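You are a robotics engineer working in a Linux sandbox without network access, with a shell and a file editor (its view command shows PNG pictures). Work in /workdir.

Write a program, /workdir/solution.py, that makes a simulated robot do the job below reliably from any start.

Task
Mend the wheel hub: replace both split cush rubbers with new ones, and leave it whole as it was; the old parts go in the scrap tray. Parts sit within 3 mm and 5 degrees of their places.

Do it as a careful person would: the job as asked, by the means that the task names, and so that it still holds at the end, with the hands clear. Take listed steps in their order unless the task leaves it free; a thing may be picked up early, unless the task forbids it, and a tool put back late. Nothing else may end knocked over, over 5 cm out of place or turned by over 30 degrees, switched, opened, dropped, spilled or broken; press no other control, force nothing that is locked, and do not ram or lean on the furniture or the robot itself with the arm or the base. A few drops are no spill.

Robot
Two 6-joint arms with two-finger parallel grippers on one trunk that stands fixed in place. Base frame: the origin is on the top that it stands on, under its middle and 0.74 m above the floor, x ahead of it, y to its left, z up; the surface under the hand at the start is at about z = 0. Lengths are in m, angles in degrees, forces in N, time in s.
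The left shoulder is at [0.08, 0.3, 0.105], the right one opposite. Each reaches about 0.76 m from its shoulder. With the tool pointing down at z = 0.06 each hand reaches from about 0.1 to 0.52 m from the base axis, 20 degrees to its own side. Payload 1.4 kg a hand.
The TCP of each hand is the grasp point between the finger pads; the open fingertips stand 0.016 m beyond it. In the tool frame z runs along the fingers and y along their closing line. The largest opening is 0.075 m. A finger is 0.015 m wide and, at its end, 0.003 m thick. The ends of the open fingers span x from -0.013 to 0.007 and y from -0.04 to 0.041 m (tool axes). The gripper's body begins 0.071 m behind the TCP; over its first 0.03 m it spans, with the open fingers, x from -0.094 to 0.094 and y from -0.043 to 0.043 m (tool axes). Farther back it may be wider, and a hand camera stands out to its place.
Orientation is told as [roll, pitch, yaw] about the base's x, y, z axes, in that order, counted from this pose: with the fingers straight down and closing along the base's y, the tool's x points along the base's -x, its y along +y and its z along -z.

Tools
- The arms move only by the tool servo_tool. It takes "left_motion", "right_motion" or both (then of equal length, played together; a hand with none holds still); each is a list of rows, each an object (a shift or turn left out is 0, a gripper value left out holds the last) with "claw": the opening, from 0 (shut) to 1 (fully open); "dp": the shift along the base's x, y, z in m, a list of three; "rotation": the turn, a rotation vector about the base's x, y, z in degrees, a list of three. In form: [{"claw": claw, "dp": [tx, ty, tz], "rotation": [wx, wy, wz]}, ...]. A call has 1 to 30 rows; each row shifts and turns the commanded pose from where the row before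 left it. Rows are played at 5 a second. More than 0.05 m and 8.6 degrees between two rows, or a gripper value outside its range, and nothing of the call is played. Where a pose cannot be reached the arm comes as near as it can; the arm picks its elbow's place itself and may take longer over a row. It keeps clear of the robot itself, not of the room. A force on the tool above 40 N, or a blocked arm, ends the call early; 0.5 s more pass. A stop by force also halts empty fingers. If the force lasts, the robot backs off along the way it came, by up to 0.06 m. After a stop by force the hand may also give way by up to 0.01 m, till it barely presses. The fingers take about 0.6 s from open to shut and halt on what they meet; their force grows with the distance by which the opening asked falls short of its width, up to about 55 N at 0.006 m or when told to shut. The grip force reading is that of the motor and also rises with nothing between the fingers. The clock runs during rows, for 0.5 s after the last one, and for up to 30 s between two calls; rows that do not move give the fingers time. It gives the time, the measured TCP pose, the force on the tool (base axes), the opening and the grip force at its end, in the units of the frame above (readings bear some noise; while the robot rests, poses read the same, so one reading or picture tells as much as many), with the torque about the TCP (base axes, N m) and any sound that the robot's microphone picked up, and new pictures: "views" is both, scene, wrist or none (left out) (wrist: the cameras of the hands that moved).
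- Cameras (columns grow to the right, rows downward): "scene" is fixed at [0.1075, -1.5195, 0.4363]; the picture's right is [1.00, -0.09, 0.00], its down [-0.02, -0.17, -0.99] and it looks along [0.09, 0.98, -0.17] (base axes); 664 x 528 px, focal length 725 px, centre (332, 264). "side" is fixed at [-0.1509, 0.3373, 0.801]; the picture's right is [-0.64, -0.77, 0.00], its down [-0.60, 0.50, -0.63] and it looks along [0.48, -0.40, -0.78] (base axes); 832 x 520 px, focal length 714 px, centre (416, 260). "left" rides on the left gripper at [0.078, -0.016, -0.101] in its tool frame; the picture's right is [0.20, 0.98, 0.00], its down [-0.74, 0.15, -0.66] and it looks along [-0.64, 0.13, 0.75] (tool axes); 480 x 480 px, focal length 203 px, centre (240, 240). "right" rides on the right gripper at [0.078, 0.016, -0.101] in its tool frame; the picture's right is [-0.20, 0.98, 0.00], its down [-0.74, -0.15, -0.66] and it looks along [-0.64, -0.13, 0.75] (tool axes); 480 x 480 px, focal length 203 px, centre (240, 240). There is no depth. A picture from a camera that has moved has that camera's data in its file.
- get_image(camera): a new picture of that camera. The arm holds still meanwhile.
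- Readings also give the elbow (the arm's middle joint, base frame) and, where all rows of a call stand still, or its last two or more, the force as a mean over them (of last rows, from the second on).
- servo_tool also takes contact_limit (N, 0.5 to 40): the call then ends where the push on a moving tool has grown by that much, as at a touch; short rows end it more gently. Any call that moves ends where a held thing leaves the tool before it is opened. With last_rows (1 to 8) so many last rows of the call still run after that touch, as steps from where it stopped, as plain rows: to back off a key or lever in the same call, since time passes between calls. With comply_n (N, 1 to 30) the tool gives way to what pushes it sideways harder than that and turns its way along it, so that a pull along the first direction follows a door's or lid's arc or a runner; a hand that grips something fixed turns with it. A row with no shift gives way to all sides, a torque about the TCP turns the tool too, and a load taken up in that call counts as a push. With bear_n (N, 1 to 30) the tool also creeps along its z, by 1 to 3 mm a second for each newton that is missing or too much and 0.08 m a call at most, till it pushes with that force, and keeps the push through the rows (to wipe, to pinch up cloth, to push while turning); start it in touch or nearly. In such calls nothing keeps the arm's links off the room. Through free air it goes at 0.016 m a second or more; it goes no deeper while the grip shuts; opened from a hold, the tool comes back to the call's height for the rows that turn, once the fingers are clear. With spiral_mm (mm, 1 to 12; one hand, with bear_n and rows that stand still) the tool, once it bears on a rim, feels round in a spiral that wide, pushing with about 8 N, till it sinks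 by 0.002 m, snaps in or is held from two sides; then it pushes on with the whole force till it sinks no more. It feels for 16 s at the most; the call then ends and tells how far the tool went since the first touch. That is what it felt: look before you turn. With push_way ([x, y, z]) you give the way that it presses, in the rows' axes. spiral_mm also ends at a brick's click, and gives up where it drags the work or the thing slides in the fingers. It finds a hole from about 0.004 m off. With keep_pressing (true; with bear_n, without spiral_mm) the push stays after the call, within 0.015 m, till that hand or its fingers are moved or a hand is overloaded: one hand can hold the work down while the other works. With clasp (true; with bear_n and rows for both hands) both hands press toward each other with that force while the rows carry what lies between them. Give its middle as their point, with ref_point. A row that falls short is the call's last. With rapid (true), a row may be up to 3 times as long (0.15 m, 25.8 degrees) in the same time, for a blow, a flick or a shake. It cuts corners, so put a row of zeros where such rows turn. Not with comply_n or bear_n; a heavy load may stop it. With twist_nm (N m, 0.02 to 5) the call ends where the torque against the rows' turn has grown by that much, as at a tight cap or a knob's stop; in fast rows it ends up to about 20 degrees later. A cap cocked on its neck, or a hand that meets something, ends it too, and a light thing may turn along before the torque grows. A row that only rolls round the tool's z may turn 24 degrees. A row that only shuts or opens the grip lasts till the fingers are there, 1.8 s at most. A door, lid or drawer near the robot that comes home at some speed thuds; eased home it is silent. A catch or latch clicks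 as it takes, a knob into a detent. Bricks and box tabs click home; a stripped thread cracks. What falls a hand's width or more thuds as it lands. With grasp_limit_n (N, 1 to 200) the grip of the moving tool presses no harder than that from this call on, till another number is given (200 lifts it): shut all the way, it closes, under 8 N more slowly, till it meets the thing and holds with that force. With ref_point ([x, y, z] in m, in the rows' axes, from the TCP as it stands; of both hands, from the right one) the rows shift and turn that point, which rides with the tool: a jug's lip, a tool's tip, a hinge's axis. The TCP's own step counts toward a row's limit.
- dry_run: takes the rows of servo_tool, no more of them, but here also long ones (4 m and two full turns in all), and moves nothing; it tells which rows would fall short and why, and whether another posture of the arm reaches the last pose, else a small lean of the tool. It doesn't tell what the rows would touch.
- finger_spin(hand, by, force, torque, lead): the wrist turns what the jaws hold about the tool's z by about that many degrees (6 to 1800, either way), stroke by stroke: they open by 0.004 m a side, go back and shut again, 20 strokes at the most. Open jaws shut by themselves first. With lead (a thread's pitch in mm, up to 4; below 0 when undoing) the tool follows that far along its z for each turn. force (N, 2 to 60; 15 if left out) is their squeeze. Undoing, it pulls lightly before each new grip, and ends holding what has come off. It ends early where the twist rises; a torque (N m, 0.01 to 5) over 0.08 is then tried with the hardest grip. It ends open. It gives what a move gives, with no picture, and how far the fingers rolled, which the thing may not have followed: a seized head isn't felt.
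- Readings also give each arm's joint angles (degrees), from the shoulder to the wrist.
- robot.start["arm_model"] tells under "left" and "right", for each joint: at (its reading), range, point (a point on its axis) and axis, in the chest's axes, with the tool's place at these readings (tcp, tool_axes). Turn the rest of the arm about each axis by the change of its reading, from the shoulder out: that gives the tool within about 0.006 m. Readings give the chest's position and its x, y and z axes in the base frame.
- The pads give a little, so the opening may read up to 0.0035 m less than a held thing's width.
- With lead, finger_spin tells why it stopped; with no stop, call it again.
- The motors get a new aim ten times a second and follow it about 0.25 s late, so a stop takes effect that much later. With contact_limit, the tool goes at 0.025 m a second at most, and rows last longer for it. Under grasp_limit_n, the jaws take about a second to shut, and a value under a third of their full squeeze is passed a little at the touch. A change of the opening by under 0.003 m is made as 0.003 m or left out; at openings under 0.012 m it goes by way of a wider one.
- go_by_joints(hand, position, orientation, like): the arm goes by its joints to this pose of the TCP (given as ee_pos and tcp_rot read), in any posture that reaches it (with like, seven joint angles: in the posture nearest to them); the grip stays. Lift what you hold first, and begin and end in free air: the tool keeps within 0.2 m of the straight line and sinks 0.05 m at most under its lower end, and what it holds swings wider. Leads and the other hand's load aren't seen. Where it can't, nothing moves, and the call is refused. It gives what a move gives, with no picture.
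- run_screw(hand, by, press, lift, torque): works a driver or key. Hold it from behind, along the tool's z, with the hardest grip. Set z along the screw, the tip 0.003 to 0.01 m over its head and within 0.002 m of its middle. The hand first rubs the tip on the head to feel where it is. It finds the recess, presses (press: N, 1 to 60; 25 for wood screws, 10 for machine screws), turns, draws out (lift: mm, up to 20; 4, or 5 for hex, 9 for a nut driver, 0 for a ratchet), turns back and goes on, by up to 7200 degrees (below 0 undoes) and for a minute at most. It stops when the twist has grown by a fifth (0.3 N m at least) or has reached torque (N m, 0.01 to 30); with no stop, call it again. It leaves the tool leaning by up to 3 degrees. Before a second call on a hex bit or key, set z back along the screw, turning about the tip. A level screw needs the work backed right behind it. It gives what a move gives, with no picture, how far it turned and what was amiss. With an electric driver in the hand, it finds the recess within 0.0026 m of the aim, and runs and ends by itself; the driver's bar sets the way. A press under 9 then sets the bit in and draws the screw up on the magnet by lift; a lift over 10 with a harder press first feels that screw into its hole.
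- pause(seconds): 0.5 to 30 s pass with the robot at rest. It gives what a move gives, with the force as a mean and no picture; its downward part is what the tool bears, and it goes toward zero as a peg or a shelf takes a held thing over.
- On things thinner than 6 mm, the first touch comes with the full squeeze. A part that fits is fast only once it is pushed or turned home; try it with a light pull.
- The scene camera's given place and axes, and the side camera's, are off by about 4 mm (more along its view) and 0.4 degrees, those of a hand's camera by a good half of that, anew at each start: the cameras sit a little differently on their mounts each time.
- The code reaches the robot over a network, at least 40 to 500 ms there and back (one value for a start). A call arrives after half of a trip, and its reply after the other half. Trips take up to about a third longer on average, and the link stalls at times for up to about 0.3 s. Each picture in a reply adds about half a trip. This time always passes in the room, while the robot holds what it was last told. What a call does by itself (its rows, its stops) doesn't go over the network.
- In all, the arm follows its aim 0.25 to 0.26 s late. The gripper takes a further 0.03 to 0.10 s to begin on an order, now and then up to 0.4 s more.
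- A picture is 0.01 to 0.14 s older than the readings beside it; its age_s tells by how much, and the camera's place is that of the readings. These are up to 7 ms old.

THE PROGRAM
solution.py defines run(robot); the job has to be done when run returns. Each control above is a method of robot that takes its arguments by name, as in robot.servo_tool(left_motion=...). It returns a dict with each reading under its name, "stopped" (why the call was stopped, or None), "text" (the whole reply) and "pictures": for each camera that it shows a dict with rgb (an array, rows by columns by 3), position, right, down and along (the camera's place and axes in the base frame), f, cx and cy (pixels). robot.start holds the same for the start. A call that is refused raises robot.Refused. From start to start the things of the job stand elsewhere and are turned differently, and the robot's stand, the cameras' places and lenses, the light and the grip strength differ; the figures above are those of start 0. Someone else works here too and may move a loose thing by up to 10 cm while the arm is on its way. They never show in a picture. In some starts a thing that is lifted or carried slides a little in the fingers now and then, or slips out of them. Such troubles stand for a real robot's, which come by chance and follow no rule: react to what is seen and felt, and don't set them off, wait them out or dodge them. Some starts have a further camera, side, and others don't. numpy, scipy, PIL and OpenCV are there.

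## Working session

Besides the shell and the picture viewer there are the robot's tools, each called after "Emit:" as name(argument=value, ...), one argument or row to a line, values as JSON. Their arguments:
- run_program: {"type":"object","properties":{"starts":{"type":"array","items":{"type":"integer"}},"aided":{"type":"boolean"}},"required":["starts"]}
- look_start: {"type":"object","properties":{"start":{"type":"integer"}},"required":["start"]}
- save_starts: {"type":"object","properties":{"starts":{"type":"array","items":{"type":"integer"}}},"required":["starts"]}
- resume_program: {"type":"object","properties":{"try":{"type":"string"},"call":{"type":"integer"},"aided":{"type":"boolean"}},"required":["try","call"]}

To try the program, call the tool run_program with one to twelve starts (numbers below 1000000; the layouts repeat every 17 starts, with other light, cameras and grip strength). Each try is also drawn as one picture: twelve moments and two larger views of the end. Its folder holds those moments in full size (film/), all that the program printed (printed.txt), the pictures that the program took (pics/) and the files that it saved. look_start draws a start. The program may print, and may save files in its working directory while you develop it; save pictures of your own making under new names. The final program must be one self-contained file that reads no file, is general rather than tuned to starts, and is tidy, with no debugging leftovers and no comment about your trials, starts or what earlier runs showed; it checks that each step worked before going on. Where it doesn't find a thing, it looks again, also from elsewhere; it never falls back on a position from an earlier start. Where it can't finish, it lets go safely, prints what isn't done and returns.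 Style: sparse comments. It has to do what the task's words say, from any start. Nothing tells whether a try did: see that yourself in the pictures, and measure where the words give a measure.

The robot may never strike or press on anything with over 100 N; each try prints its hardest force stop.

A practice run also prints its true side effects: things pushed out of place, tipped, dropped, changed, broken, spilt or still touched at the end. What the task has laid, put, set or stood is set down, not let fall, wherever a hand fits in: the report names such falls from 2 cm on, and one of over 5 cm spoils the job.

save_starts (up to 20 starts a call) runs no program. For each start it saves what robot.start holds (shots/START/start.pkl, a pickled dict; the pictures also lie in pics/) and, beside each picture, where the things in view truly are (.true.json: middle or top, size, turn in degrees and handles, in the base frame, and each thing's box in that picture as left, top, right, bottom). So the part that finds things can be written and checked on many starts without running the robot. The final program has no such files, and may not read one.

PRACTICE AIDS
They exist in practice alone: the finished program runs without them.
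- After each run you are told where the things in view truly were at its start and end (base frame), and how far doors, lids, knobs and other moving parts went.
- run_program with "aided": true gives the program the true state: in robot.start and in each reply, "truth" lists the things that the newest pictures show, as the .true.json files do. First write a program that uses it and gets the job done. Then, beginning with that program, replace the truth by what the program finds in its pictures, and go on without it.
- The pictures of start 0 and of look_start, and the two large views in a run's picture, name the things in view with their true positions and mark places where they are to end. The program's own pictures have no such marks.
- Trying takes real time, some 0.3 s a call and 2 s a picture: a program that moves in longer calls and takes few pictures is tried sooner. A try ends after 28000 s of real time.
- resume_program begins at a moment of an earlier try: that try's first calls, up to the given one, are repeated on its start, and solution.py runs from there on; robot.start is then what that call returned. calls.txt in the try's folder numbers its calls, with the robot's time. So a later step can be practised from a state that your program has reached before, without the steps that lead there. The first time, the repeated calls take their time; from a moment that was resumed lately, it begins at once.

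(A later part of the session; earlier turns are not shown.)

```bash
cd /workdir && wc -l src/*.py && cat runs/007_start0/log.txt | cut -c1-220
```

```text
   99 src/1_geometry.py
  247 src/2_vision.py
  133 src/3_find.py
  109 src/4_kinematics.py
  147 src/5_arm.py
   86 src/6_scene.py
  300 src/7_job.py
   65 src/9_dbg.py
 1186 total
    [-1] t 0.0 left [0.3983, 0.298, 0.1287] [-0.2, -0.1, 0.1] F [-0.2, -0.4, -0.4] w 0.075 0.0  
      TRUTH cush ru [0.188, 0.02, 0.014] -129.0 0; cush ru [0.141, 0.137, 0.014] -176.0 0; cush ru [0.324, -0.044, 0.062] -90.0 0; sprocke [0.31, 0.0, 0.082] -90.0 0; axle sp [0.31, 0.0, 0.112] -90.0 0; split c [0.273, -
    [0] t 0.0 right [0.3976, -0.2986, 0.1311] [0.1, 0.1, 0.4] F [0.1, -0.2, 0.1] w 0.075 0.1  
    [1] t 3.5 left [0.228, 0.158, 0.2196] [0.0, -25.1, -40.0] F [-0.1, 0.0, 1.3] w 0.075 0.0  
      TRUTH cush ru [0.273, 0.027, 0.062] -90.0 0
    [2] t 7.0 right [0.2284, -0.1596, 0.2196] [0.4, -25.0, 40.2] F [0.8, -0.2, -0.2] w 0.075 0.1  
      carrier [312.8   0.3  94.1] rot [ 0.4 -1.  -0.9] 0.89
      offsets left [ 0.  -0.1  0.   0.8 -0.7  0.5] [ 0.  0. -1.] was [312.8   0.3  94.1] rot [ 0.4 -1.  -0.9] now [310.1   2.9  90.5] rot [ 0.2  0.1 -0.7]
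      carrier [304.   -0.5  82.4] rot [-1.2  1.7  2.8] 0.67
      offsets right [-0.  -0.1 -0.  -1.8  1.1  1.9] [ 0.1  0.1 -0.6] was [304.   -0.5  82.4] rot [-1.2  1.7  2.8] now [313.    4.1  90.3] rot [-0.1  0.1  0.6]
      leaflet [448.4   8.    0. ] rot [0.  0.  3.6] [1.24, 1.38, 1.38]
      route [0. 0.] [0. 0.] 0.09
    [3] t 9.5 left [0.1851, 0.1788, 0.1803] [0.5, -5.8, -46.4] F [0.0, 1.5, 0.4] w 0.075 0.0  
      route [0. 0.] [0. 0.] 0.09
    [4] t 11.3 right [0.1787, -0.1801, 0.1799] [0.3, -4.6, 46.7] F [0.3, 0.9, 1.7] w 0.075 0.0  
      tray [354.2 176.1   0. ] rot [  0.   0. -86.] [2.47, 1.61, 0.55]
      spot [0.19  0.024] 2.0 True
      spot [0.138 0.14 ] 1.85 True
      spot [ 0.078 -0.204] 0.42 False
      spot [0.166 0.048] 0.38 True
      spot [0.618 0.44 ] 0.21 True
      spot [0.07  0.216] 0.2 False
  take carrier left [np.float64(0.65), np.float64(0.69)]
      route [0. 0.] [0. 0.] 0.41
    [5] t 15.7 right [0.2165, -0.4075, 0.2067] [0.3, -22.7, -32.7] F [-1.5, -0.2, -2.3] w 0.075 0.1  
      route [0. 0.] [0.04 0.06] 0.35
    [6] t 18.4 left [0.3057, 0.0059, 0.1727] [1.0, -35.4, -37.1] F [-1.5, 1.8, -0.2] w 0.06 0.0  
      carrier [313.5  -0.2  90.9] rot [-0.4 -0.4  0.8] 0.92
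      offsets left [-0.1  0.   0.   1.  -0.5  1.2] [ 0.2 -0.2 -0.7] was [313.5  -0.2  90.9] rot [-0.4 -0.4  0.8] now [313.8   1.   90.2] rot [-0.1 -0.1  0.5]
    [7] t 20.2 left [0.3067, 0.0011, 0.1299] [1.1, -36.4, -37.2] F [0.4, -0.4, 1.3] w 0.06 0.0  
      glide off [-0.  -0.6 -1.2] [-0.1 -0.1 -0.3]
      carrier [312.1  -0.4  90.6] rot [-0.  -0.2  0.3] 0.83
      offsets left [-0.1  0.1  0.   1.1 -0.5  1.3] [ 0.2 -0.2 -0.8] was [312.1  -0.4  90.6] rot [-0.  -0.2  0.3] now [312.1  -0.2  90.3] rot [-0.  -0.1  0.3]
    [8] t 21.8 left [0.3053, 0.0007, 0.1144] [1.2, -36.4, -37.3] F [0.8, 0.0, 1.4] w 0.06 0.1  
      glide off [0.3 0.4 1. ] [-0.1  0.  -0.2]
    [9] t 23.0 left [0.3049, 0.0003, 0.1145] [1.1, -36.2, -37.0] F [-1.9, 2.0, 0.0] w 0.0476 55.1  
      TRUTH axle sp [0.31, 0.001, 0.112] -90.0 0
    [10] t 25.6 left [0.2978, 0.01, 0.1547] [2.0, -33.0, -37.8] F [0.3, -1.1, -8.1] w 0.0474 54.2  
      TRUTH sprocke [0.303, 0.008, 0.12] -89.0 7; axle sp [0.3, 0.01, 0.15] -89.0 7
      glide off [-7.2  9.7 -9.6] [ 2.5  2.1 -0.3]
      carrier [305.8   9.5 129.9] rot [-3.8 -6.8  1.4] 0.81
      hold [ 40.6   0.5 104.7] rot [ -50.2 -148.7   10.8] world [316.6   3.7  40.7] rot [-3.8 -6.8  1.4]
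  park [ 234. -196.  -56.] rot [ -0.  -0. -34.] inf
      route [0.04 0.  ] [0. 0.] 0.67
    [11] t 29.2 left [0.2376, -0.198, 0.1298] [0.3, -25.9, -71.7] F [3.5, -9.5, -4.4] w 0.0474 54.2  
      TRUTH sprocke [0.238, -0.198, 0.09] -124.0 1; axle sp [0.239, -0.198, 0.12] -124.0 1
    [12] t 31.0 left [0.2283, -0.1937, 0.0734] [1.0, -25.0, -72.9] F [1.9, -6.7, -5.6] w 0.0474 54.1  
      TRUTH sprocke [0.231, -0.192, 0.034] -124.0 1; axle sp [0.232, -0.192, 0.064] -124.0 1
      glide off [-2.2  2.9 -0.8] [ 0.2  0.1 -0.2]
      carrier [ 231.4 -193.    47.7] rot [ -0.1   0.1 -34.1] 0.86
      hold [ 40.6  -0.  105.2] rot [ -50.3 -148.8   10.6] world [ 231.2 -193.2  -42.3] rot [ -0.1   0.1 -34.1]
    [13] t 32.3 left [0.2262, -0.1875, 0.0659] [0.9, -23.1, -72.9] F [-1.3, 4.7, -7.5] w 0.0472 54.0 stopped in row 3 (left hand): the force on the tool changed by as much as was asked; the commanded pose now lies on the
      TRUTH sprocke [0.229, -0.185, 0.028] -124.0 2; axle sp [0.229, -0.186, 0.058] -124.0 2
      glide off [-4.6  9.3 12.4] [ 1.7  0.8 -0.2]
    [14] t 33.5 left [0.2278, -0.1928, 0.0709] [1.0, -24.8, -73.0] F [-0.7, 1.6, 0.1] w 0.0602 0.1  
      TRUTH sprocke [0.229, -0.184, 0.026] -124.0 0; axle sp [0.228, -0.184, 0.056] -124.0 0
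    [15] t 35.5 left [0.2281, -0.1948, 0.1329] [1.0, -25.4, -73.1] F [-1.0, 3.0, -1.1] w 0.0602 0.0  
      glide off [ 0.3 -2.1  2. ] [-0.6 -0.2 -0.1]
      carrier [ 228.9 -184.5   37.9] rot [ -0.4  -0.1 -34.1] 0.98
      offsets left [ 0.   0.7 -0.1  0.7 -0.2  1.8] [-0.3 -0.  -2.1] was [ 228.9 -184.5   37.9] rot [ -0.4  -0.1 -34.1] now [ 226.7 -186.2   35.4] rot [ -0.2  -0.1 -33.5]
      route [0. 0.] [0. 0.] 0.3
    [16] t 38.0 left [0.3267, -0.0182, 0.1682] [0.9, -21.1, -51.7] F [-1.3, 2.2, -2.5] w 0.075 0.1  
      TRUTH cush ru [0.356, 0.0, 0.062] -90.0 0; split c [0.324, 0.044, 0.062] -90.0 0
      pocket 0.0 0.83 0.0
      pocket 0.92 0.0 0.08
      pocket 0.0 1.0 0.0
      pocket 1.0 0.0 0.0
      pocket 0.0 0.92 0.0
      pocket 0.0 1.0 0.0
      pocket 1.0 0.0 0.0
      pocket 0.0 1.0 0.0
      pocket 1.0 0.0 0.0
      pocket 0.0 1.0 0.0
      hub [310.4  -1.4  61.4] rot [0.5 0.2 0.9] 0.86 ['good', 'split', 'good', 'split', 'good']
      pocket 0.0 1.0 0.0
      pocket 1.0 0.0 0.0
      pocket 0.0 1.0 0.0
      pocket 1.0 0.0 0.0
      pocket 0.0 1.0 0.0
      offsets left [-0.   0.5 -0.1  0.8 -0.4  1.4] [ 0.1 -0.  -1.5] was [310.4  -1.4  61.4] rot [0.5 0.2 0.9] now [311.   -0.9  62.1] rot [0.3 0.2 0.5]
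  pockets ['good', 'split', 'good', 'split', 'good']
  move left 0.92 [ 45.  11. 102.  46.  92.   3.] [ 26.   6. 117.  37.  82. -24.]
      route [0. 0.] [0. 0.] 0.14
    [17] t 39.7 left [0.321, 0.0443, 0.1298] [1.1, -21.2, -42.1] F [2.0, -2.5, 1.3] w 0.042 0.0  
      pocket 0.0 0.75 0.25
      pocket 0.67 0.0 0.33
      pocket 0.0 1.0 0.0
      pocket 0.71 0.0 0.29
      pocket 0.0 0.67 0.0
      pocket 0.0 1.0 0.0
      pocket 1.0 0.0 0.0
      pocket 0.0 1.0 0.0
      pocket 1.0 0.0 0.0
      pocket 0.0 1.0 0.0
      hub [312.6   0.4  61.4] rot [-0.1 -0.3  0.6] 0.73 ['good', 'split', 'good', 'split', 'good']
      pocket 0.0 1.0 0.0
      pocket 1.0 0.0 0.0
      pocket 0.0 1.0 0.0
      pocket 1.0 0.0 0.0
      pocket 0.0 1.0 0.0
      offsets left [-0.1  0.5 -0.1  0.9 -0.5  1.4] [ 0.2 -0.  -0.8] was [312.6   0.4  61.4] rot [-0.1 -0.3  0.6] now [312.6   0.7  62. ] rot [-0.1 -0.2  0.5]
    [18] t 41.2 left [0.3219, 0.0459, 0.0998] [0.8, -21.9, -41.1] F [0.7, -1.6, 1.1] w 0.042 0.1  
      glide off [-0.6  0.8  0.8] [-0.   0.1  0.3]
      pocket 0.0 0.68 0.32
      pocket 0.67 0.0 0.33
      pocket 0.0 1.0 0.0
      pocket 0.67 0.0 0.33
      pocket 0.0 0.74 0.0
      pocket 0.0 1.0 0.0
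      pocket 1.0 0.0 0.0
      pocket 0.0 1.0 0.0
      pocket 1.0 0.0 0.0
      pocket 0.0 1.0 0.0
      hub [312.8  -0.9  62.2] rot [ 0.1 -0.1  0.6] 0.6 ['good', 'split', 'good', 'split', 'good']
      pocket 0.0 1.0 0.0
      pocket 1.0 0.0 0.0
      pocket 0.0 1.0 0.0
      pocket 1.0 0.0 0.0
      pocket 0.0 1.0 0.0
      offsets left [-0.1  0.4 -0.1  0.9 -0.6  1.3] [ 0.3 -0.  -0.4] was [312.8  -0.9  62.2] rot [ 0.1 -0.1  0.6] now [312.8  -0.8  62.6] rot [ 0.  -0.1  0.5]
    [19] t 42.8 left [0.322, 0.0431, 0.0835] [0.7, -22.0, -41.1] F [0.3, 2.2, 0.8] w 0.042 0.0  
      glide off [-0.8 -0.3  0.1] [-0.3 -0.1  0.2]
    [20] t 44.0 left [0.322, 0.0428, 0.083] [0.6, -21.9, -41.1] F [-1.9, 2.6, -0.4] w 0.0236 55.1  
      TRUTH split c [0.324, 0.044, 0.062] -89.0 0
    [21] t 46.6 left [0.3223, 0.0428, 0.1322] [0.4, -21.8, -40.9] F [-1.3, 1.0, -2.1] w 0.0236 54.9  
      TRUTH cush ru [0.353, 0.004, 0.062] -87.0 0; cush ru [0.268, 0.027, 0.062] -87.0 0; cush ru [0.324, -0.041, 0.062] -87.0 0; split c [0.323, 0.042, 0.111] -89.0 0; split c [0.271, -0.027, 0.062] -87.0 0; wheel h [0.
      glide off [ 0.5 -0.2 -0.8] [-0.1  0.2  0.1]
      held 0.61
      hold [ 5.4 -1.4 35.5] rot [ -55.2 -150.4   10.3] world [326.6  39.7  95. ] rot [-0.1  0.6  0.6]
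      pocket 0.0 0.0 1.0
      pocket 0.0 1.0 0.0
      pocket 0.79 0.0 0.21
      pocket 0.0 0.92 0.0
      pocket 0.0 0.0 1.0
      pocket 0.0 1.0 0.0
      pocket 1.0 0.0 0.0
      pocket 0.0 1.0 0.0
      hub [309.9   1.9  61.9] rot [-0.5 -0.4  3.6] 0.7 [None, 'empty', 'good', 'split', 'good']
      pocket 0.0 0.0 1.0
      pocket 0.0 1.0 0.0
      pocket 1.0 0.0 0.0
      pocket 0.0 1.0 0.0
      route [0.04 0.  ] [0. 0.] 0.45
    [22] t 49.2 left [0.3539, 0.1525, 0.1313] [2.0, -20.7, -51.7] F [1.5, -2.1, 0.3] w 0.0236 55.3  
      TRUTH split c [0.354, 0.151, 0.111] -99.0 1
      held 0.33
      hold [ 5.4 -1.7 35.3] rot [ -55.2 -150.5   10.2] world [356.5 148.3  94.6] rot [ 1.   0.3 -9.6]
      tray [358.2 176.9   0. ] rot [  0.    0.  -88.4] [0.66, 0.66, 0.27]
    [23] t 51.1 left [0.3564, 0.1533, 0.0759] [1.5, -21.7, -51.7] F [-2.0, 0.8, -0.1] w 0.0236 55.3  
      TRUTH split c [0.357, 0.151, 0.056] -100.0 1
      glide off [-0.2 -1.3  0.3] [-0.1 -0.1 -0.1]
    [24] t 52.5 left [0.3562, 0.1542, 0.0472] [1.6, -21.7, -51.6] F [0.2, -0.9, 0.5] w 0.0236 55.3  
      TRUTH split c [0.357, 0.152, 0.028] -100.0 1
      glide off [-0.5 -0.3  0.6] [-0.1 -0.2  0. ]
    [25] t 53.9 left [0.3564, 0.1552, 0.0377] [1.6, -21.8, -51.6] F [-0.2, -1.3, 1.3] w 0.0236 55.1 stopped in row 3 (left hand): the force on the tool changed by as much as was asked; the commanded pose now lies on the 
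      TRUTH split c [0.357, 0.153, 0.018] -100.0 1
      glide off [-0.4  0.7  0.1] [-0.1 -0.2  0. ]
    [26] t 55.1 left [0.3564, 0.1552, 0.0378] [1.6, -21.8, -51.6] F [0.5, 0.4, 0.4] w 0.0416 0.0  
      TRUTH split c [0.357, 0.153, 0.018] -100.0 0
    [27] t 57.5 left [0.3554, 0.1558, 0.1272] [1.6, -21.8, -51.6] F [-0.8, 0.2, -1.3] w 0.0416 0.1  
      glide off [-0.5  0.4 -0.6] [-0.  0.  0.]
      route [0. 0.] [0. 0.] 0.28
    [28] t 59.7 left [0.327, -0.0213, 0.1648] [1.1, -21.2, -51.6] F [2.7, -2.9, 1.8] w 0.0744 0.0  
      pocket 0.0 0.96 0.0
      pocket 0.0 0.12 0.88
      pocket 0.0 1.0 0.0
      pocket 0.71 0.0 0.29
      pocket 0.0 0.88 0.0
      pocket 0.0 0.96 0.04
      pocket 0.0 0.12 0.88
      pocket 0.0 1.0 0.0
      pocket 1.0 0.0 0.0
      pocket 0.0 1.0 0.0
      hub [309.2   2.2  62.9] rot [-0.   0.2  3.8] 0.85 ['good', 'empty', 'good', 'split', 'good']
      pocket 0.0 0.96 0.04
      pocket 0.0 0.12 0.88
      pocket 0.0 1.0 0.0
      pocket 1.0 0.0 0.0
      pocket 0.0 1.0 0.0
      offsets left [-0.1  0.3 -0.1  1.  -0.6  1.3] [ 0.3 -0.1 -0.1] was [309.2   2.2  62.9] rot [-0.   0.2  3.8] now [309.3   2.4  63.2] rot [0.  0.2 3.9]
  pockets ['good', 'empty', 'good', 'split', 'good']
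  move left 0.79 [ 71.  -6. 134.  24. 105.  26.] [ 46.   1. 116.  31.  93.   4.]
      route [0. 0.] [0. 0.] 0.29
    [29] t 61.8 left [0.1822, 0.0266, 0.1246] [0.2, -31.2, -41.0] F [1.1, -1.6, 0.9] w 0.0416 0.1  
      rubber [194.7  16.7  -2.9] rot [ 0. -0.  0.] 1.0
    [30] t 63.8 left [0.1855, 0.0169, 0.0567] [0.4, -31.5, -41.0] F [-1.0, 0.0, 0.5] w 0.0416 0.0  
      glide off [-2.1 -0.3  1.1] [-0.2 -0.   0.1]
      rubber [193.8  16.8  -0.7] rot [ 0. -0.  0.] 1.0
    [31] t 65.6 left [0.1867, 0.0165, 0.031] [0.8, -31.2, -41.2] F [-0.5, 1.1, 0.2] w 0.0416 0.0  
      glide off [-0.1 -0.7 -1.8] [ 0.3 -0.   0.1]
    [32] t 66.6 left [0.1871, 0.0174, 0.033] [0.4, -31.4, -41.0] F [0.8, -2.2, 0.1] w 0.0416 0.0  
      glide off [0.3 0.2 0.2] [-0.1  0.1  0.1]
    [33] t 67.8 left [0.1873, 0.0174, 0.0328] [0.5, -31.6, -41.2] F [-0.4, 0.8, 0.1] w 0.0246 55.4  
      TRUTH cush ru [0.189, 0.021, 0.014] -129.0 0
    [34] t 70.2 left [0.1883, 0.0187, 0.1218] [0.6, -31.4, -41.3] F [0.3, 0.3, -2.1] w 0.0246 55.2  
      TRUTH cush ru [0.189, 0.021, 0.103] -129.0 0
      glide off [ 1.1  0.9 -1. ] [ 0.2  0.1 -0. ]
      held 0.53
      hold [ 8.5 -1.2 29.8] rot [ -52.1 -142.4   13. ] world [194.4  17.2  89.6] rot [-0.7 -0.1 -0.1]
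      route [0.04 0.  ] [0.04 0.  ] 0.37
    [35] t 73.2 left [0.3143, 0.048, 0.1426] [1.4, -31.5, -41.4] F [1.2, -1.4, 1.2] w 0.0246 55.2  
      TRUTH cush ru [0.315, 0.049, 0.125] -129.0 0
      held 0.62
      hold [ 8.1 -1.2 30. ] rot [ -52.  -142.5   13.4] world [319.9  45.  110.1] rot [-0.5 -0.6  0.2]
      pocket 0.0 0.0 1.0
      pocket 0.0 1.0 0.0
      pocket 1.0 0.0 0.0
      pocket 0.0 1.0 0.0
      pocket 0.0 0.0 1.0
      pocket 0.0 1.0 0.0
      pocket 1.0 0.0 0.0
      pocket 0.0 1.0 0.0
      hub [310.    1.5  62.8] rot [-0.2  0.   3.6] 0.69 [None, 'empty', 'good', 'split', 'good']
      pocket 0.0 0.0 1.0
      pocket 0.0 0.96 0.04
      pocket 1.0 0.0 0.0
      pocket 0.0 1.0 0.0
    in pocket frame [-1.5 -1.1 63.4] rot [-0.3 -0.5 -3.4]
    [36] t 74.9 left [0.3157, 0.0487, 0.1052] [1.1, -30.9, -41.5] F [-0.1, -0.4, 0.7] w 0.0246 55.2  
      TRUTH cush ru [0.316, 0.05, 0.088] -129.0 0
      glide off [-0.5  0.   0. ] [-0.1  0.1 -0.2]
      held 0.5
      hold [ 8.  -1.1 30.5] rot [ -51.9 -142.3   13.5] world [321.1  45.8  72.3] rot [-0.1  0.3 -0. ]
      pocket 0.0 0.62 0.38
      pocket 0.83 0.0 0.17
      pocket 0.0 0.75 0.0
      pocket 0.0 1.0 0.0
      pocket 1.0 0.0 0.0
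      pocket 0.0 1.0 0.0
      hub [310.9   0.1  63. ] rot [ 0.1 -0.4  3.7] 0.5 [None, None, 'good', 'split', 'good']
      pocket 0.0 0.62 0.38
      pocket 0.62 0.0 0.38
      pocket 0.0 0.83 0.0
      pocket 0.0 1.0 0.0
      pocket 1.0 0.0 0.0
      pocket 0.0 1.0 0.0
      hub [310.9   0.1  63. ] rot [ 0.  -0.4  3.8] 0.5 [None, None, 'good', 'split', 'good']
      pocket 0.0 0.62 0.38
      pocket 0.62 0.0 0.38
      pocket 0.0 0.75 0.0
      pocket 0.0 1.0 0.0
      pocket 1.0 0.0 0.0
      pocket 0.0 1.0 0.0
      hub [310.9   0.1  63. ] rot [ 0.  -0.4  3.8] 0.51 [None, None, 'good', 'split', 'good']
```

```bash
cd /workdir && cat src/1_geometry.py src/2_vision.py src/3_find.py
```

```text
"""Replace the split cush rubbers of a wheel hub, guided by the hand cameras."""
import itertools

import cv2
import numpy as np
from scipy.optimize import least_squares
from scipy.spatial.distance import cdist
from scipy.spatial.transform import Rotation

X, Y, Z = np.eye(3)
DEG = np.pi / 180
inv = np.linalg.inv
norm = np.linalg.norm

# Part sizes. Hub and carrier share one frame when assembled, with its origin on the bench.
FACE_Z, RIM_R, FLANGE_R = 0.064, 0.066, 0.076
POCKET_R, SEAT_Z, PROUD_Z = 0.016, 0.048, 0.076
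RUBBER_R, RUBBER_H, BORE_R = 0.015, 0.028, 0.0062
PIN_Z, PLATE_Z, PLATE_T, BOLT_Z, BOSS_Z, SPACER_Z = 0.056, 0.09, 0.0055, 0.0963, 0.108, 0.126
TIP_R, ROOT_R, RECESS_R, BOSS_R, SPACER_R, BOLT_R = 0.0839, 0.0765, 0.036, 0.024, 0.013, 0.0069
TEETH, FIFTH = 40, 72 * DEG
TRAY_HALF, TRAY_FLOOR, TRAY_H = np.array([0.075, 0.055]), 0.004, 0.03
LEAFLET_HALF, LEAFLET_H, LEAFLET_RUN, LEAFLET_DEPTH = 0.21, 0.265, 0.15, 0.193


class Retry(Exception):
    """A step did not work; look again and try anew."""


class Stuck(Exception):
    """The job cannot be finished."""


def turn(vector):
    return Rotation.from_rotvec(vector).as_matrix()


def spin(axis, angle):
    return turn(np.multiply.outer(angle, axis).reshape(-1, 3)).reshape(np.shape(angle) + (3, 3))


def rotvec(R):
    return Rotation.from_matrix(R).as_rotvec()


def pose(p=(0, 0, 0), R=np.eye(3)):
    T = np.zeros(np.broadcast_shapes(np.shape(p)[:-1], np.shape(R)[:-2]) + (4, 4))
    T[..., :3, :3], T[..., :3, 3], T[..., 3, 3] = R, p, 1
    return T


def apply(T, P):
    P = np.asarray(P, float)
    if P.ndim == 1:
        return T[..., :3, :3] @ P + T[..., :3, 3]
    return P @ np.swapaxes(T[..., :3, :3], -1, -2) + T[..., None, :3, 3]


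def raised(T, height):
    return pose(Z * height) @ T


def yaw_of(T):
    return np.arctan2(T[1, 0] - T[0, 1], T[0, 0] + T[1, 1])


def tilt_of(T):
    return np.arccos(np.clip(T[2, 2], -1, 1))


def upright(xy, z=0.0, yaw=0.0):
    return pose((xy[0], xy[1], z), spin(Z, yaw))


def wrap(angle, period=2 * np.pi):
    return (angle + period / 2) % period - period / 2


def unit(v):
    return v / np.maximum(norm(v, axis=-1, keepdims=True), 1e-12)


def polar(r, angle, z):
    return np.stack(np.broadcast_arrays(r * np.cos(angle), r * np.sin(angle), z), -1).astype(float)


def ring(r, z, n, phase=0.0):
    return polar(r, phase + np.arange(n) * 2 * np.pi / n, z)


def lattice(*axes):
    return np.stack(np.meshgrid(*axes, indexing="ij"), -1).reshape(-1, len(axes)).astype(float)


def ramp(value, low, high):
    return np.clip((value - low) / (high - low), 0, 1)


POCKETS = ring(0.046, 0, 5)


class View:
    """A picture with its camera pose and maps of colour classes (+1 yes, -1 no, 0 hidden)."""

    def __init__(self, picture):
        self.picture = picture  # dbg
        self.image = cv2.GaussianBlur(np.asarray(picture["rgb"], np.float32), (0, 0), 0.6)
        U, _, V = np.linalg.svd(np.array([picture["right"], picture["down"], picture["along"]]).T)
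        self.T = pose(picture["position"], U @ V)
        self.f = float(picture["f"])
        self.centre = np.array([picture["cx"], picture["cy"]]) - 0.5
        self.open = np.ones(self.image.shape[:2], np.float32)
        r, g, b = cv2.split(cv2.GaussianBlur(self.image, (0, 0), 0.8) + 4)
        red, blue = np.log(r / g), np.log(b / g)
        green = ramp(red, -0.14, -0.26) * ramp(red + blue, -0.13, -0.28) * ramp(blue, 0.2, 0.1)
        bench = np.median(g[green > 0.8]) if (green > 0.8).sum() > 500 else np.median(g)
        dark = ramp(g / bench, 0.85, 0.6) * ramp(red - blue, 0.35, 0.2)
        green *= ramp(g / bench, 0.3, 0.5)
        scarlet = ramp(red, 0.4, 0.65) * ramp(blue, -0.55, -0.4)
        warm = ramp(red - blue, 0.1, 0.3) * ramp(red, -0.08, 0.02) * (1 - scarlet)
        black = dark * (1 - green)
        self.classes = {"bench": green, "red": scarlet, "warm": warm, "black": black,
                        "tan": warm * ramp(blue, -0.65, -0.45),
                        "grey": (1 - green) * (1 - warm) * (1 - scarlet) * (1 - black)}

    @property
    def eye(self):
        return self.T[:3, 3]

    def project(self, P):
        q = (P - self.eye) @ self.T[:3, :3]
        return self.centre + self.f * q[..., :2] / np.maximum(q[..., 2:], 1e-4)

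    @staticmethod
    def sample(image, uv):
        grid = np.clip(uv, -1e4, 1e4).astype(np.float32).reshape(-1, uv.shape[-2], 2)
        return cv2.remap(image, grid, None, cv2.INTER_LINEAR).reshape(uv.shape[:-1] + image.shape[2:])

    def shows(self, name, P):
        return self.sample((2 * self.classes[name] - 1) * self.open, self.project(P))

    def share(self, P):
        """How much of these points is in sight."""
        return (self.sample(self.open, self.project(P)) > 0.99).mean()

    def cover(self, P):
        """Mark the outline round these points as hidden."""
        outline = cv2.convexHull(np.clip(self.project(P), -5e3, 5e3).round().astype(np.int32))
        cv2.fillConvexPoly(self.open, outline, 0)


def search(views, T, terms, spread, pivot=(0, 0, 0), first=600):
    """Random search round T for the pose at which the marked points show the expected colours."""
    random = np.random.default_rng(0)
    spread = np.array(spread, float)
    for level in range(9):
        step = random.uniform(-1, 1, (300 if level else first, 6)) * spread * 0.55 ** level
        step[0] = 0
        centre = apply(T, pivot)
        poses = pose(centre + step[:, :3], turn(step[:, 3:])) @ pose(-centre) @ T
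        score = sum(weight * view.shows(name, apply(poses, P)).mean(1)
                    for name, P, weight in terms for view in views)
        T = poses[score.argmax()]
    return T, score.max() / sum(abs(weight) for _, _, weight in terms)


def best_yaw(view, T, terms):
    poses = T @ pose(R=spin(Z, np.arange(-36, 36) * DEG))
    return poses[sum(weight * view.shows(name, apply(poses, P)).mean(1) for name, P, weight in terms).argmax()]


def on_pockets(r, z, n):
    return (POCKETS[:, None] + ring(r, z, n)).reshape(-1, 3)


def frame_of(half, z, n=6):
    side = np.linspace(-1, 1, n)
    flat = np.vstack([lattice(side, [-1, 1]), lattice([-1, 1], side)]) * half
    return np.column_stack([flat, np.full(len(flat), z)])


CARRIER_DISC = [("warm", np.vstack([ring(r, PLATE_Z, 24, r * 99) for r in (0.057, 0.066, 0.074)]), 1.0),
                ("warm", np.vstack([ring(r, PLATE_Z - 0.003, 24, r * 99) for r in (0.089, 0.096)]), -0.8),
                ("warm", np.vstack([ring(r, PLATE_Z, 12) for r in (0.015, 0.031)]), -0.6)]
CARRIER_BOLTS = [("warm", on_pockets(0.004, BOLT_Z - 0.002, 5), -0.5),
                 ("warm", np.vstack([ring(0.046, PLATE_Z, 5, a * DEG) for a in (16, 36, 56)]), 0.3)]
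HUB_DISC = [("bench", np.vstack([ring(0.062, FACE_Z, 24), ring(0.072, 0.046, 24), ring(0.072, 0.002, 24)]), -1.0),
            ("bench", np.vstack([ring(0.084, z, 24, z * 99) for z in (0.002, 0.046)]), 0.6),
            ("grey", np.vstack([ring(0.02, FACE_Z, 12), ring(0.008, FACE_Z, 6)]), 0.8)]
HUB_RUBBERS = [("grey", on_pockets(0.0105, PROUD_Z - 0.003, 8), -1.0),
               ("grey", np.vstack([ring(r, FACE_Z + 0.003, 5, FIFTH / 2) for r in (0.035, 0.046, 0.057)]), 0.6)]
TRAY_DISC = [("red", np.vstack([ring(0.015, 0.015, 8), ring(0.04, 0.015, 16)]), 1.0), ("red", ring(0.11, 0.015, 24), -0.5)]
TRAY_SHAPE = [("red", np.vstack([frame_of(TRAY_HALF * 0.5, TRAY_FLOOR), frame_of(TRAY_HALF - 0.007, 0.026)]), 1.0),
              ("red", np.vstack([frame_of(TRAY_HALF + 0.008, z) for z in (0, TRAY_H)]), -1.0)]
SLOPE = np.array([[1, 0, LEAFLET_H / LEAFLET_RUN], Y, Z])
LEAFLET_SHAPE = [("bench", lattice([0.004, 0.012, 0.03, 0.06], np.linspace(-0.2, 0.2, 21), [0]) @ SLOPE, -1.0),
                 ("bench", lattice([-0.006, -0.015], np.linspace(-0.2, 0.2, 21), [0]), 0.8),
                 ("bench", lattice([0.005, 0.02], [-0.24, -0.222, 0.222, 0.24], [0]) @ SLOPE, 0.25)]

# Edge models are rows of point, tangent, colour step from outside to inside (0: any), and visibility.
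WARMER, DARKER = np.array([1.0, 0, -1]), np.array([-0.5, -0.5, -0.5])
GREYER, BLACKER = np.array([1.0, -1, 1]), np.array([0.5, -1.5, 0.5])


def edge_rows(P, tangent, colour, visible=True):
    return np.column_stack([P, np.broadcast_to(tangent, P.shape), np.broadcast_to(colour, P.shape),
                            np.broadcast_to(visible, len(P))])


def hidden(P, eye, cylinders):
    ray, out = eye - P, np.zeros(len(P), bool)
    for x, y, r, low, high in cylinders:
        near, far = np.maximum((low - P[:, 2]) / ray[:, 2], 0), np.minimum((high - P[:, 2]) / ray[:, 2], 1)
        offset = P[:, :2] - (x, y)
        t = -(offset * ray[:, :2]).sum(1) / np.maximum((ray[:, :2] ** 2).sum(1), 1e-12)
        t = np.clip(t, near, np.maximum(near, far))
        out |= (far > near + 1e-4) & (norm(offset + t[:, None] * ray[:, :2], axis=1) < r)
    return out


def seen_on(P, eye, z):
    return P + (eye - P) * ((z - P[:, 2]) / (eye[2] - P[:, 2]))[:, None]


def outline(eye, centre, far, near, colour, n, cylinders=()):
    """Edges of a round thing; far and near are its (radius, height) as seen from the eye, or None."""
    out = ring(1, 0, n)
    facing = ((eye - centre) * out).sum(1) > (far or near)[0]
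    r, z = np.where(facing[:, None], near or far, far or near).T
    P = centre + out * r[:, None] + np.outer(z, Z)
    wanted = np.where(facing, near is not None, far is not None)
    return edge_rows(P, np.cross(Z, out), colour, wanted & ~hidden(P, eye, cylinders))


def carrier_edges(eye):
    angles = ((np.arange(TEETH)[:, None] + [-0.3, -0.1, 0.1, 0.3]) * 2 * np.pi / TEETH).ravel()
    corners = polar(np.tile([ROOT_R, TIP_R, TIP_R, ROOT_R], TEETH), angles, PLATE_Z)
    sides = np.roll(corners, -1, 0) - corners
    flank = np.arange(4 * TEETH) % 4 != 1
    P, tangent = (corners + sides / 2)[flank], unit(sides)[flank]
    out = np.cross(tangent, Z)
    P[:, 2] -= PLATE_T * (((eye - P) * out).sum(1) > 0)
    tower = [(0, 0, BOSS_R + 0.002, 0.08, BOSS_Z + 0.001), (0, 0, SPACER_R + 0.002, 0.1, SPACER_Z + 0.001)]
    visible = ~hidden(P, eye, tower)
    for z in PLATE_Z - PLATE_T * np.array([0, 0.5, 1]):
        q = seen_on(P + 0.0012 * out, eye, z)
        phase = np.abs(wrap(np.arctan2(q[:, 1], q[:, 0]) * TEETH / (2 * np.pi), 1))
        visible &= norm(q[:, :2], axis=1) > np.interp(phase, [0.1, 0.3], [TIP_R, ROOT_R])
    bolts = [(x, y, BOLT_R + 0.0015, 0.08, BOLT_Z) for x, y, _ in POCKETS]
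    recess = outline(eye, 0 * Z, (RECESS_R, PLATE_Z - PLATE_T), (RECESS_R, PLATE_Z), -WARMER, 40, tower + bolts)
    heads = [outline(eye, c, (BOLT_R, BOLT_Z), (BOLT_R, PLATE_Z), -WARMER, 12, tower) for c in POCKETS]
    return np.vstack([edge_rows(P, tangent, WARMER, visible), recess] + heads)


def hub_edges(eye, kinds):
    """kinds tells for each pocket what it holds: good, split, empty, or None where that is not known."""
    rubbers = [(x, y, RUBBER_R + 0.0015, 0.06, PROUD_Z + 0.001)
               for (x, y, _), kind in zip(POCKETS, kinds) if kind != "empty"]
    drum = [(0, 0, RIM_R + 0.001, 0.04, FACE_Z)]
    top = (RUBBER_R, PROUD_Z - 0.0005)
    rows = []
    for centre, kind in zip(POCKETS, kinds):
        others = [c for c in rubbers if norm(centre[:2] - c[:2]) > 0.01]
        if kind == "good":
            rows.append(outline(eye, centre, top, (POCKET_R, FACE_Z), DARKER, 28, others))
        elif kind == "split":
            rows.append(outline(eye, centre, top, (RUBBER_R, FACE_Z), WARMER, 28, others))
        elif kind == "empty":
            rows.append(outline(eye, centre, (POCKET_R, FACE_Z), (POCKET_R, FACE_Z), 0 * Z, 28, others))
    rim = outline(eye, 0 * Z, (RIM_R, FACE_Z), None, GREYER, 72, rubbers)
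    flange = outline(eye, 0 * Z, (FLANGE_R, 0.046), (FLANGE_R, 0.042), GREYER, 72, rubbers + drum)
    for edges, z in ((rim, 0.046), (flange, 0.004)):
        edges[:, 9] *= norm(seen_on(edges[:, :3], eye, z)[:, :2], axis=1) > FLANGE_R + 0.002
    foot = outline(eye, 0 * Z, (FLANGE_R, 0.004), (FLANGE_R, 0.001), GREYER, 72,
                   drum + [(0, 0, FLANGE_R + 0.001, 0.04, 0.047)])
    return np.vstack(rows + [rim, flange, foot])


def rubber_edges(eye, colour):
    """A rubber with its origin in the middle of its lower end."""
    low, high = 0.0005, RUBBER_H - 0.0005
    rows = [outline(eye, 0 * Z, (RUBBER_R, high), (RUBBER_R, low), colour, 40)]
    reach = norm(eye[:2])
    if reach > 1.5 * RUBBER_R:
        for way in (1, -1):
            angle = np.arctan2(eye[1], eye[0]) + way * np.arccos(RUBBER_R / reach)
            rows.append(edge_rows(polar(RUBBER_R, angle, np.linspace(0.003, 0.025, 7)), way * Z, colour))
    return np.vstack(rows)


def finger_lines(side, opening):
    """The outer and the inner outline of a finger in the tool frame."""
    outer = np.array([(0.008, 0.0016, 0.013), (0.0079, 0.004, 0), (0.0078, 0.007, -0.015),
                      (0.0077, 0.0135, -0.03), (0.0076, 0.0198, -0.045)])
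    inner = np.array([(-0.0068, 0, 0.012), (-0.0174, 0, 0), (-0.0277, 0, -0.015), (-0.038, 0, -0.03)])
    return [(line + Y * opening / 2) * (1, side, 1) for line in (outer, inner)]


def finger_edges(opening):
    along = np.linspace(0.1, 0.9, 5)
    return np.vstack([edge_rows(a + np.outer(along, b - a), unit(b - a), 0 * Z)
                      for side in (1, -1) for line in finger_lines(side, opening) for a, b in zip(line, line[1:])])


def match_edges(view, T, edges, reach):
    """For each model edge, the nearest fitting edge in the picture across it."""
    uv = view.project(apply(T, edges[:, :3]))
    tangent = unit(view.project(apply(T, edges[:, :3] + 1e-4 * edges[:, 3:6])) - uv)
    normal = np.column_stack([-tangent[:, 1], tangent[:, 0]])
    offsets = np.arange(-reach - 1, reach + 1.01, 0.5)
    grid = uv[:, None] + offsets[:, None] * normal[:, None]
    profile, clear = view.sample(view.image, grid), view.sample(view.open, grid) > 0.99
    step, colour = profile[:, :-2] - profile[:, 2:], edges[:, None, 6:9]
    strength = np.where(colour.any(2), (step * colour).sum(2), norm(step, axis=2))
    before, here, after = strength[:, :-2], strength[:, 1:-1], strength[:, 2:]
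    peak = (here >= before) & (here >= after) & clear[:, :-4] & clear[:, 4:]
    score = np.where(peak, here * np.exp(-0.5 * (offsets[2:-2] / reach) ** 2), 0)
    best = np.arange(len(score)), score.argmax(1)
    bend = np.minimum(before[best] - 2 * here[best] + after[best], -1e-6)
    offset = offsets[2:-2][best[1]] + 0.25 * np.clip((before[best] - after[best]) / bend, -1, 1)
    seen = (edges[:, 9] > 0) & clear[:, len(offsets) // 2]
    return uv + offset[:, None] * normal, normal, ramp(score[best], 3, 12) * seen, seen


def track(view, T, model, pivot, reaches=(5, 4, 3, 2, 2), doubt=(0.03, 0.1)):
    """Fit the pose of an edge model. Gives the pose and the share of its edges in view that fit."""
    start = T
    prior = 0.3 / np.repeat(doubt, 3) ** 2
    for reach in reaches:
        edges = model(apply(inv(T), view.eye))
        goal, normal, weight, seen = match_edges(view, T, edges, reach)
        for _ in range(5):
            P, centre = apply(T, edges[:, :3]), apply(T, pivot)
            q = apply(inv(view.T), P)
            depth = np.maximum(q[:, 2:], 0.01)
            error = ((goal - view.project(P)) * normal).sum(1)
            slope = np.hstack([normal, -(normal * q[:, :2]).sum(1, keepdims=True) / depth]) * view.f / depth
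            slope = slope @ view.T[:3, :3].T
            J = np.hstack([slope, np.cross(P - centre, slope)])
            trust = weight / (1 + (error / (0.35 * reach)) ** 2) ** 2
            back = np.r_[apply(start, pivot) - centre, rotvec(start[:3, :3] @ T[:3, :3].T)]
            step = np.linalg.solve(J.T @ (J * trust[:, None]) + np.diag(prior), J.T @ (trust * error) + prior * back)
            T = pose(centre + step[:3], turn(step[3:])) @ pose(-centre) @ T
    fitting = (weight > 0.2) & (np.abs(error) < 1)
    view.drawn = getattr(view, "drawn", []) + [(view.project(apply(T, edges[seen, :3])), fitting[seen])]  # dbg
    return T, fitting.sum() / max(seen.sum(), 0.15 * len(seen))


def find_carrier(view, guess, spans=(0.015, 0.05, 0.14)):
    pivot = Z * PLATE_Z
    for span in spans:
        doubt = min(span, 0.05)
        T, _ = search([view], guess, CARRIER_DISC, (span, span, doubt / 2, 3 * doubt, 3 * doubt, 0), pivot, first=2500)
        T = best_yaw(view, T, CARRIER_BOLTS)
        T, _ = search([view], T, CARRIER_DISC + CARRIER_BOLTS, (0.003, 0.003, 0.008, 0.06, 0.06, 0.05), pivot)
        starts = [guess] + [T @ pose(R=spin(Z, twist * DEG)) for twist in (0, -3, 3)]
        fits = [track(view, start, carrier_edges, pivot) for start in starts]
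        T, quality = max(fits, key=lambda fit: fit[1])
        say("      carrier", brief(T, PLATE_Z), round(quality, 2))  # dbg
        if quality > 0.65:
            track(view, T, carrier_edges, pivot, (2,))  # dbg
            view.drawn = view.drawn[-1:]  # dbg
            return nearest_turn(T, guess)
    return None


def nearest_turn(T, guess):
    """Of the five like poses of hub or carrier, the one nearest to the guess."""
    twist = yaw_of(inv(guess) @ T)
    return T @ pose(R=spin(Z, wrap(twist, FIFTH) - twist))


def pocket_kinds(view, T):
    kinds = []
    for centre in POCKETS:
        P = apply(T, centre + ring(0.0105, PROUD_Z, 24))
        seen = view.sample(view.open, view.project(P)) > 0.99
        if seen.mean() < 0.6:
            kinds.append(None)
            continue
        tan, black, grey = ((view.shows(name, P)[seen] > 0).mean() for name in ("tan", "black", "grey"))
        say("      pocket", round(tan, 2), round(black, 2), round(grey, 2))  # dbg
        kinds.append("split" if tan > 0.5 else "good" if black > 0.7 else "empty" if grey > 0.4 else None)
    return kinds


def find_hub(view, guess, spans=(0.012, 0.05, 0.14)):
    """The pose of the open hub and what its pockets hold."""
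    pivot = Z * FACE_Z
    for span in spans:
        T = guess
        if span > 0.02:
            T, _ = search([view], T, HUB_DISC, (span, span, 0, 0, 0, 0), pivot, first=1500)
            T = best_yaw(view, T, HUB_RUBBERS)
        T, _ = search([view], T, HUB_DISC + HUB_RUBBERS, (0.012, 0.012, 0.006, 0.03, 0.03, 0.1), pivot)
        for reaches in ((6, 5, 4), (3, 2, 2)):
            kinds = pocket_kinds(view, T)
            T, quality = track(view, T, lambda eye: hub_edges(eye, kinds), pivot, reaches)
        say("      hub", brief(T, FACE_Z), round(quality, 2), kinds)  # dbg
        view.drawn = view.drawn[:-2] + view.drawn[-1:]  # dbg
        if quality > 0.6 and sum(kind in ("good", "split") for kind in kinds) >= 2:
            return nearest_turn(T, guess), pocket_kinds(view, T)
    return None


BENCH_X, BENCH_Y, CELL = np.arange(-0.15, 0.62, 0.004), np.arange(-0.5, 0.75, 0.004), 0.004
BENCH = lattice(BENCH_X, BENCH_Y, [0]).reshape(len(BENCH_X), len(BENCH_Y), 3)


def bare_bench(views):
    """The cells of the bench that some picture shows bare."""
    return np.any([cv2.blur(view.shows("bench", BENCH), (3, 3)) > 0.6 for view in views], 0)


def spot_rubbers(views, kind, floor=0.0):
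    """Places where something of a rubber's size and colour is on the bench, with scores, the surest first."""
    colour = "tan" if kind == "split" else "black"
    middle = BENCH + Z * (floor + RUBBER_H / 2)
    score = np.zeros(BENCH.shape[:2])
    for view in views:
        cells = np.nonzero(cv2.blur(view.shows(colour, middle), (5, 5)) > 0.05)
        if not 0 < len(cells[0]) < 30000:
            continue
        ray = unit(middle[cells] - view.eye)
        across = unit(np.cross(ray, Z + 1e-3 * X))
        axes = np.stack([across, np.cross(ray, across), ray], 1)
        inside, around = (ring(r, 0, 16) @ axes + middle[cells][:, None] for r in (0.012, 0.025))
        score[cells] += (ramp(-view.shows("bench", inside).mean(1), 0.3, 1)
                         * ramp(view.shows(colour, inside).mean(1), -0.6, 0)
                         * ramp(view.shows("bench", around).mean(1), -0.2, 1))
    for view in views:
        score *= cv2.blur(view.shows("bench", middle), (9, 9)) < 0.9
    score = cv2.GaussianBlur(score, (3, 3), 0)
    places = []
    while score.max() > 0.2 and len(places) < 8:
        place = BENCH[np.unravel_index(score.argmax(), score.shape)]
        places.append((place[:2], score.max()))
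        score[norm(BENCH - place, axis=2) < 0.033] = 0
    return places


def find_rubber(view, guess, kind, span):
    """A rubber that stands on the bench within span of the guess."""
    step = WARMER if kind == "split" else BLACKER
    places = [place for place, _ in spot_rubbers([view], kind) if norm(place - guess[:2, 3]) < span]
    for place in sorted(places, key=lambda place: norm(place - guess[:2, 3])):
        T, quality = track(view, upright(place), lambda eye: rubber_edges(eye, step), Z * RUBBER_H / 2,
                           (6, 4, 3, 2, 2), doubt=(0.003, 0.005))
        say("      rubber", brief(T), round(quality, 2))  # dbg
        if quality > 0.6 and abs(T[2, 3]) < 0.012:
            return T
    return None


def spot(views, terms):
    """The three likeliest places on the bench for a round pattern."""
    grid = BENCH[::2, ::2].reshape(-1, 3)
    score = sum(weight * view.shows(name, grid[:, None] + P[::2]).mean(1) for name, P, weight in terms for view in views)
    places = []
    for _ in range(3):
        places.append(upright(grid[score.argmax()]))
        score[norm(grid - places[-1][:3, 3], axis=1) < 0.08] = -np.inf
    return places


def find_tray(views):
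    fits = [search(views, T, TRAY_SHAPE, (0.05, 0.05, 0, 0, 0, np.pi / 2), first=3000) for T in spot(views, TRAY_DISC)]
    T, score = max(fits, key=lambda fit: fit[1])
    say("      tray", brief(T), [round(float(f[1]), 2) for f in fits])  # dbg
    return T if score > 0.45 else None


def find_leaflet(views, hub):
    """The leaflet that stands behind the hub."""
    fits = [search(views, upright(hub[:2, 3] + (0.17, y)), LEAFLET_SHAPE, (0.05, 0.08, 0, 0, 0, 0.2), first=1500)
            for y in (-0.12, 0, 0.12)]
    T, score = max(fits, key=lambda fit: fit[1])
    say("      leaflet", brief(T), [round(float(f[1]), 2) for f in fits])  # dbg
    return T if score > 0.4 else None
```

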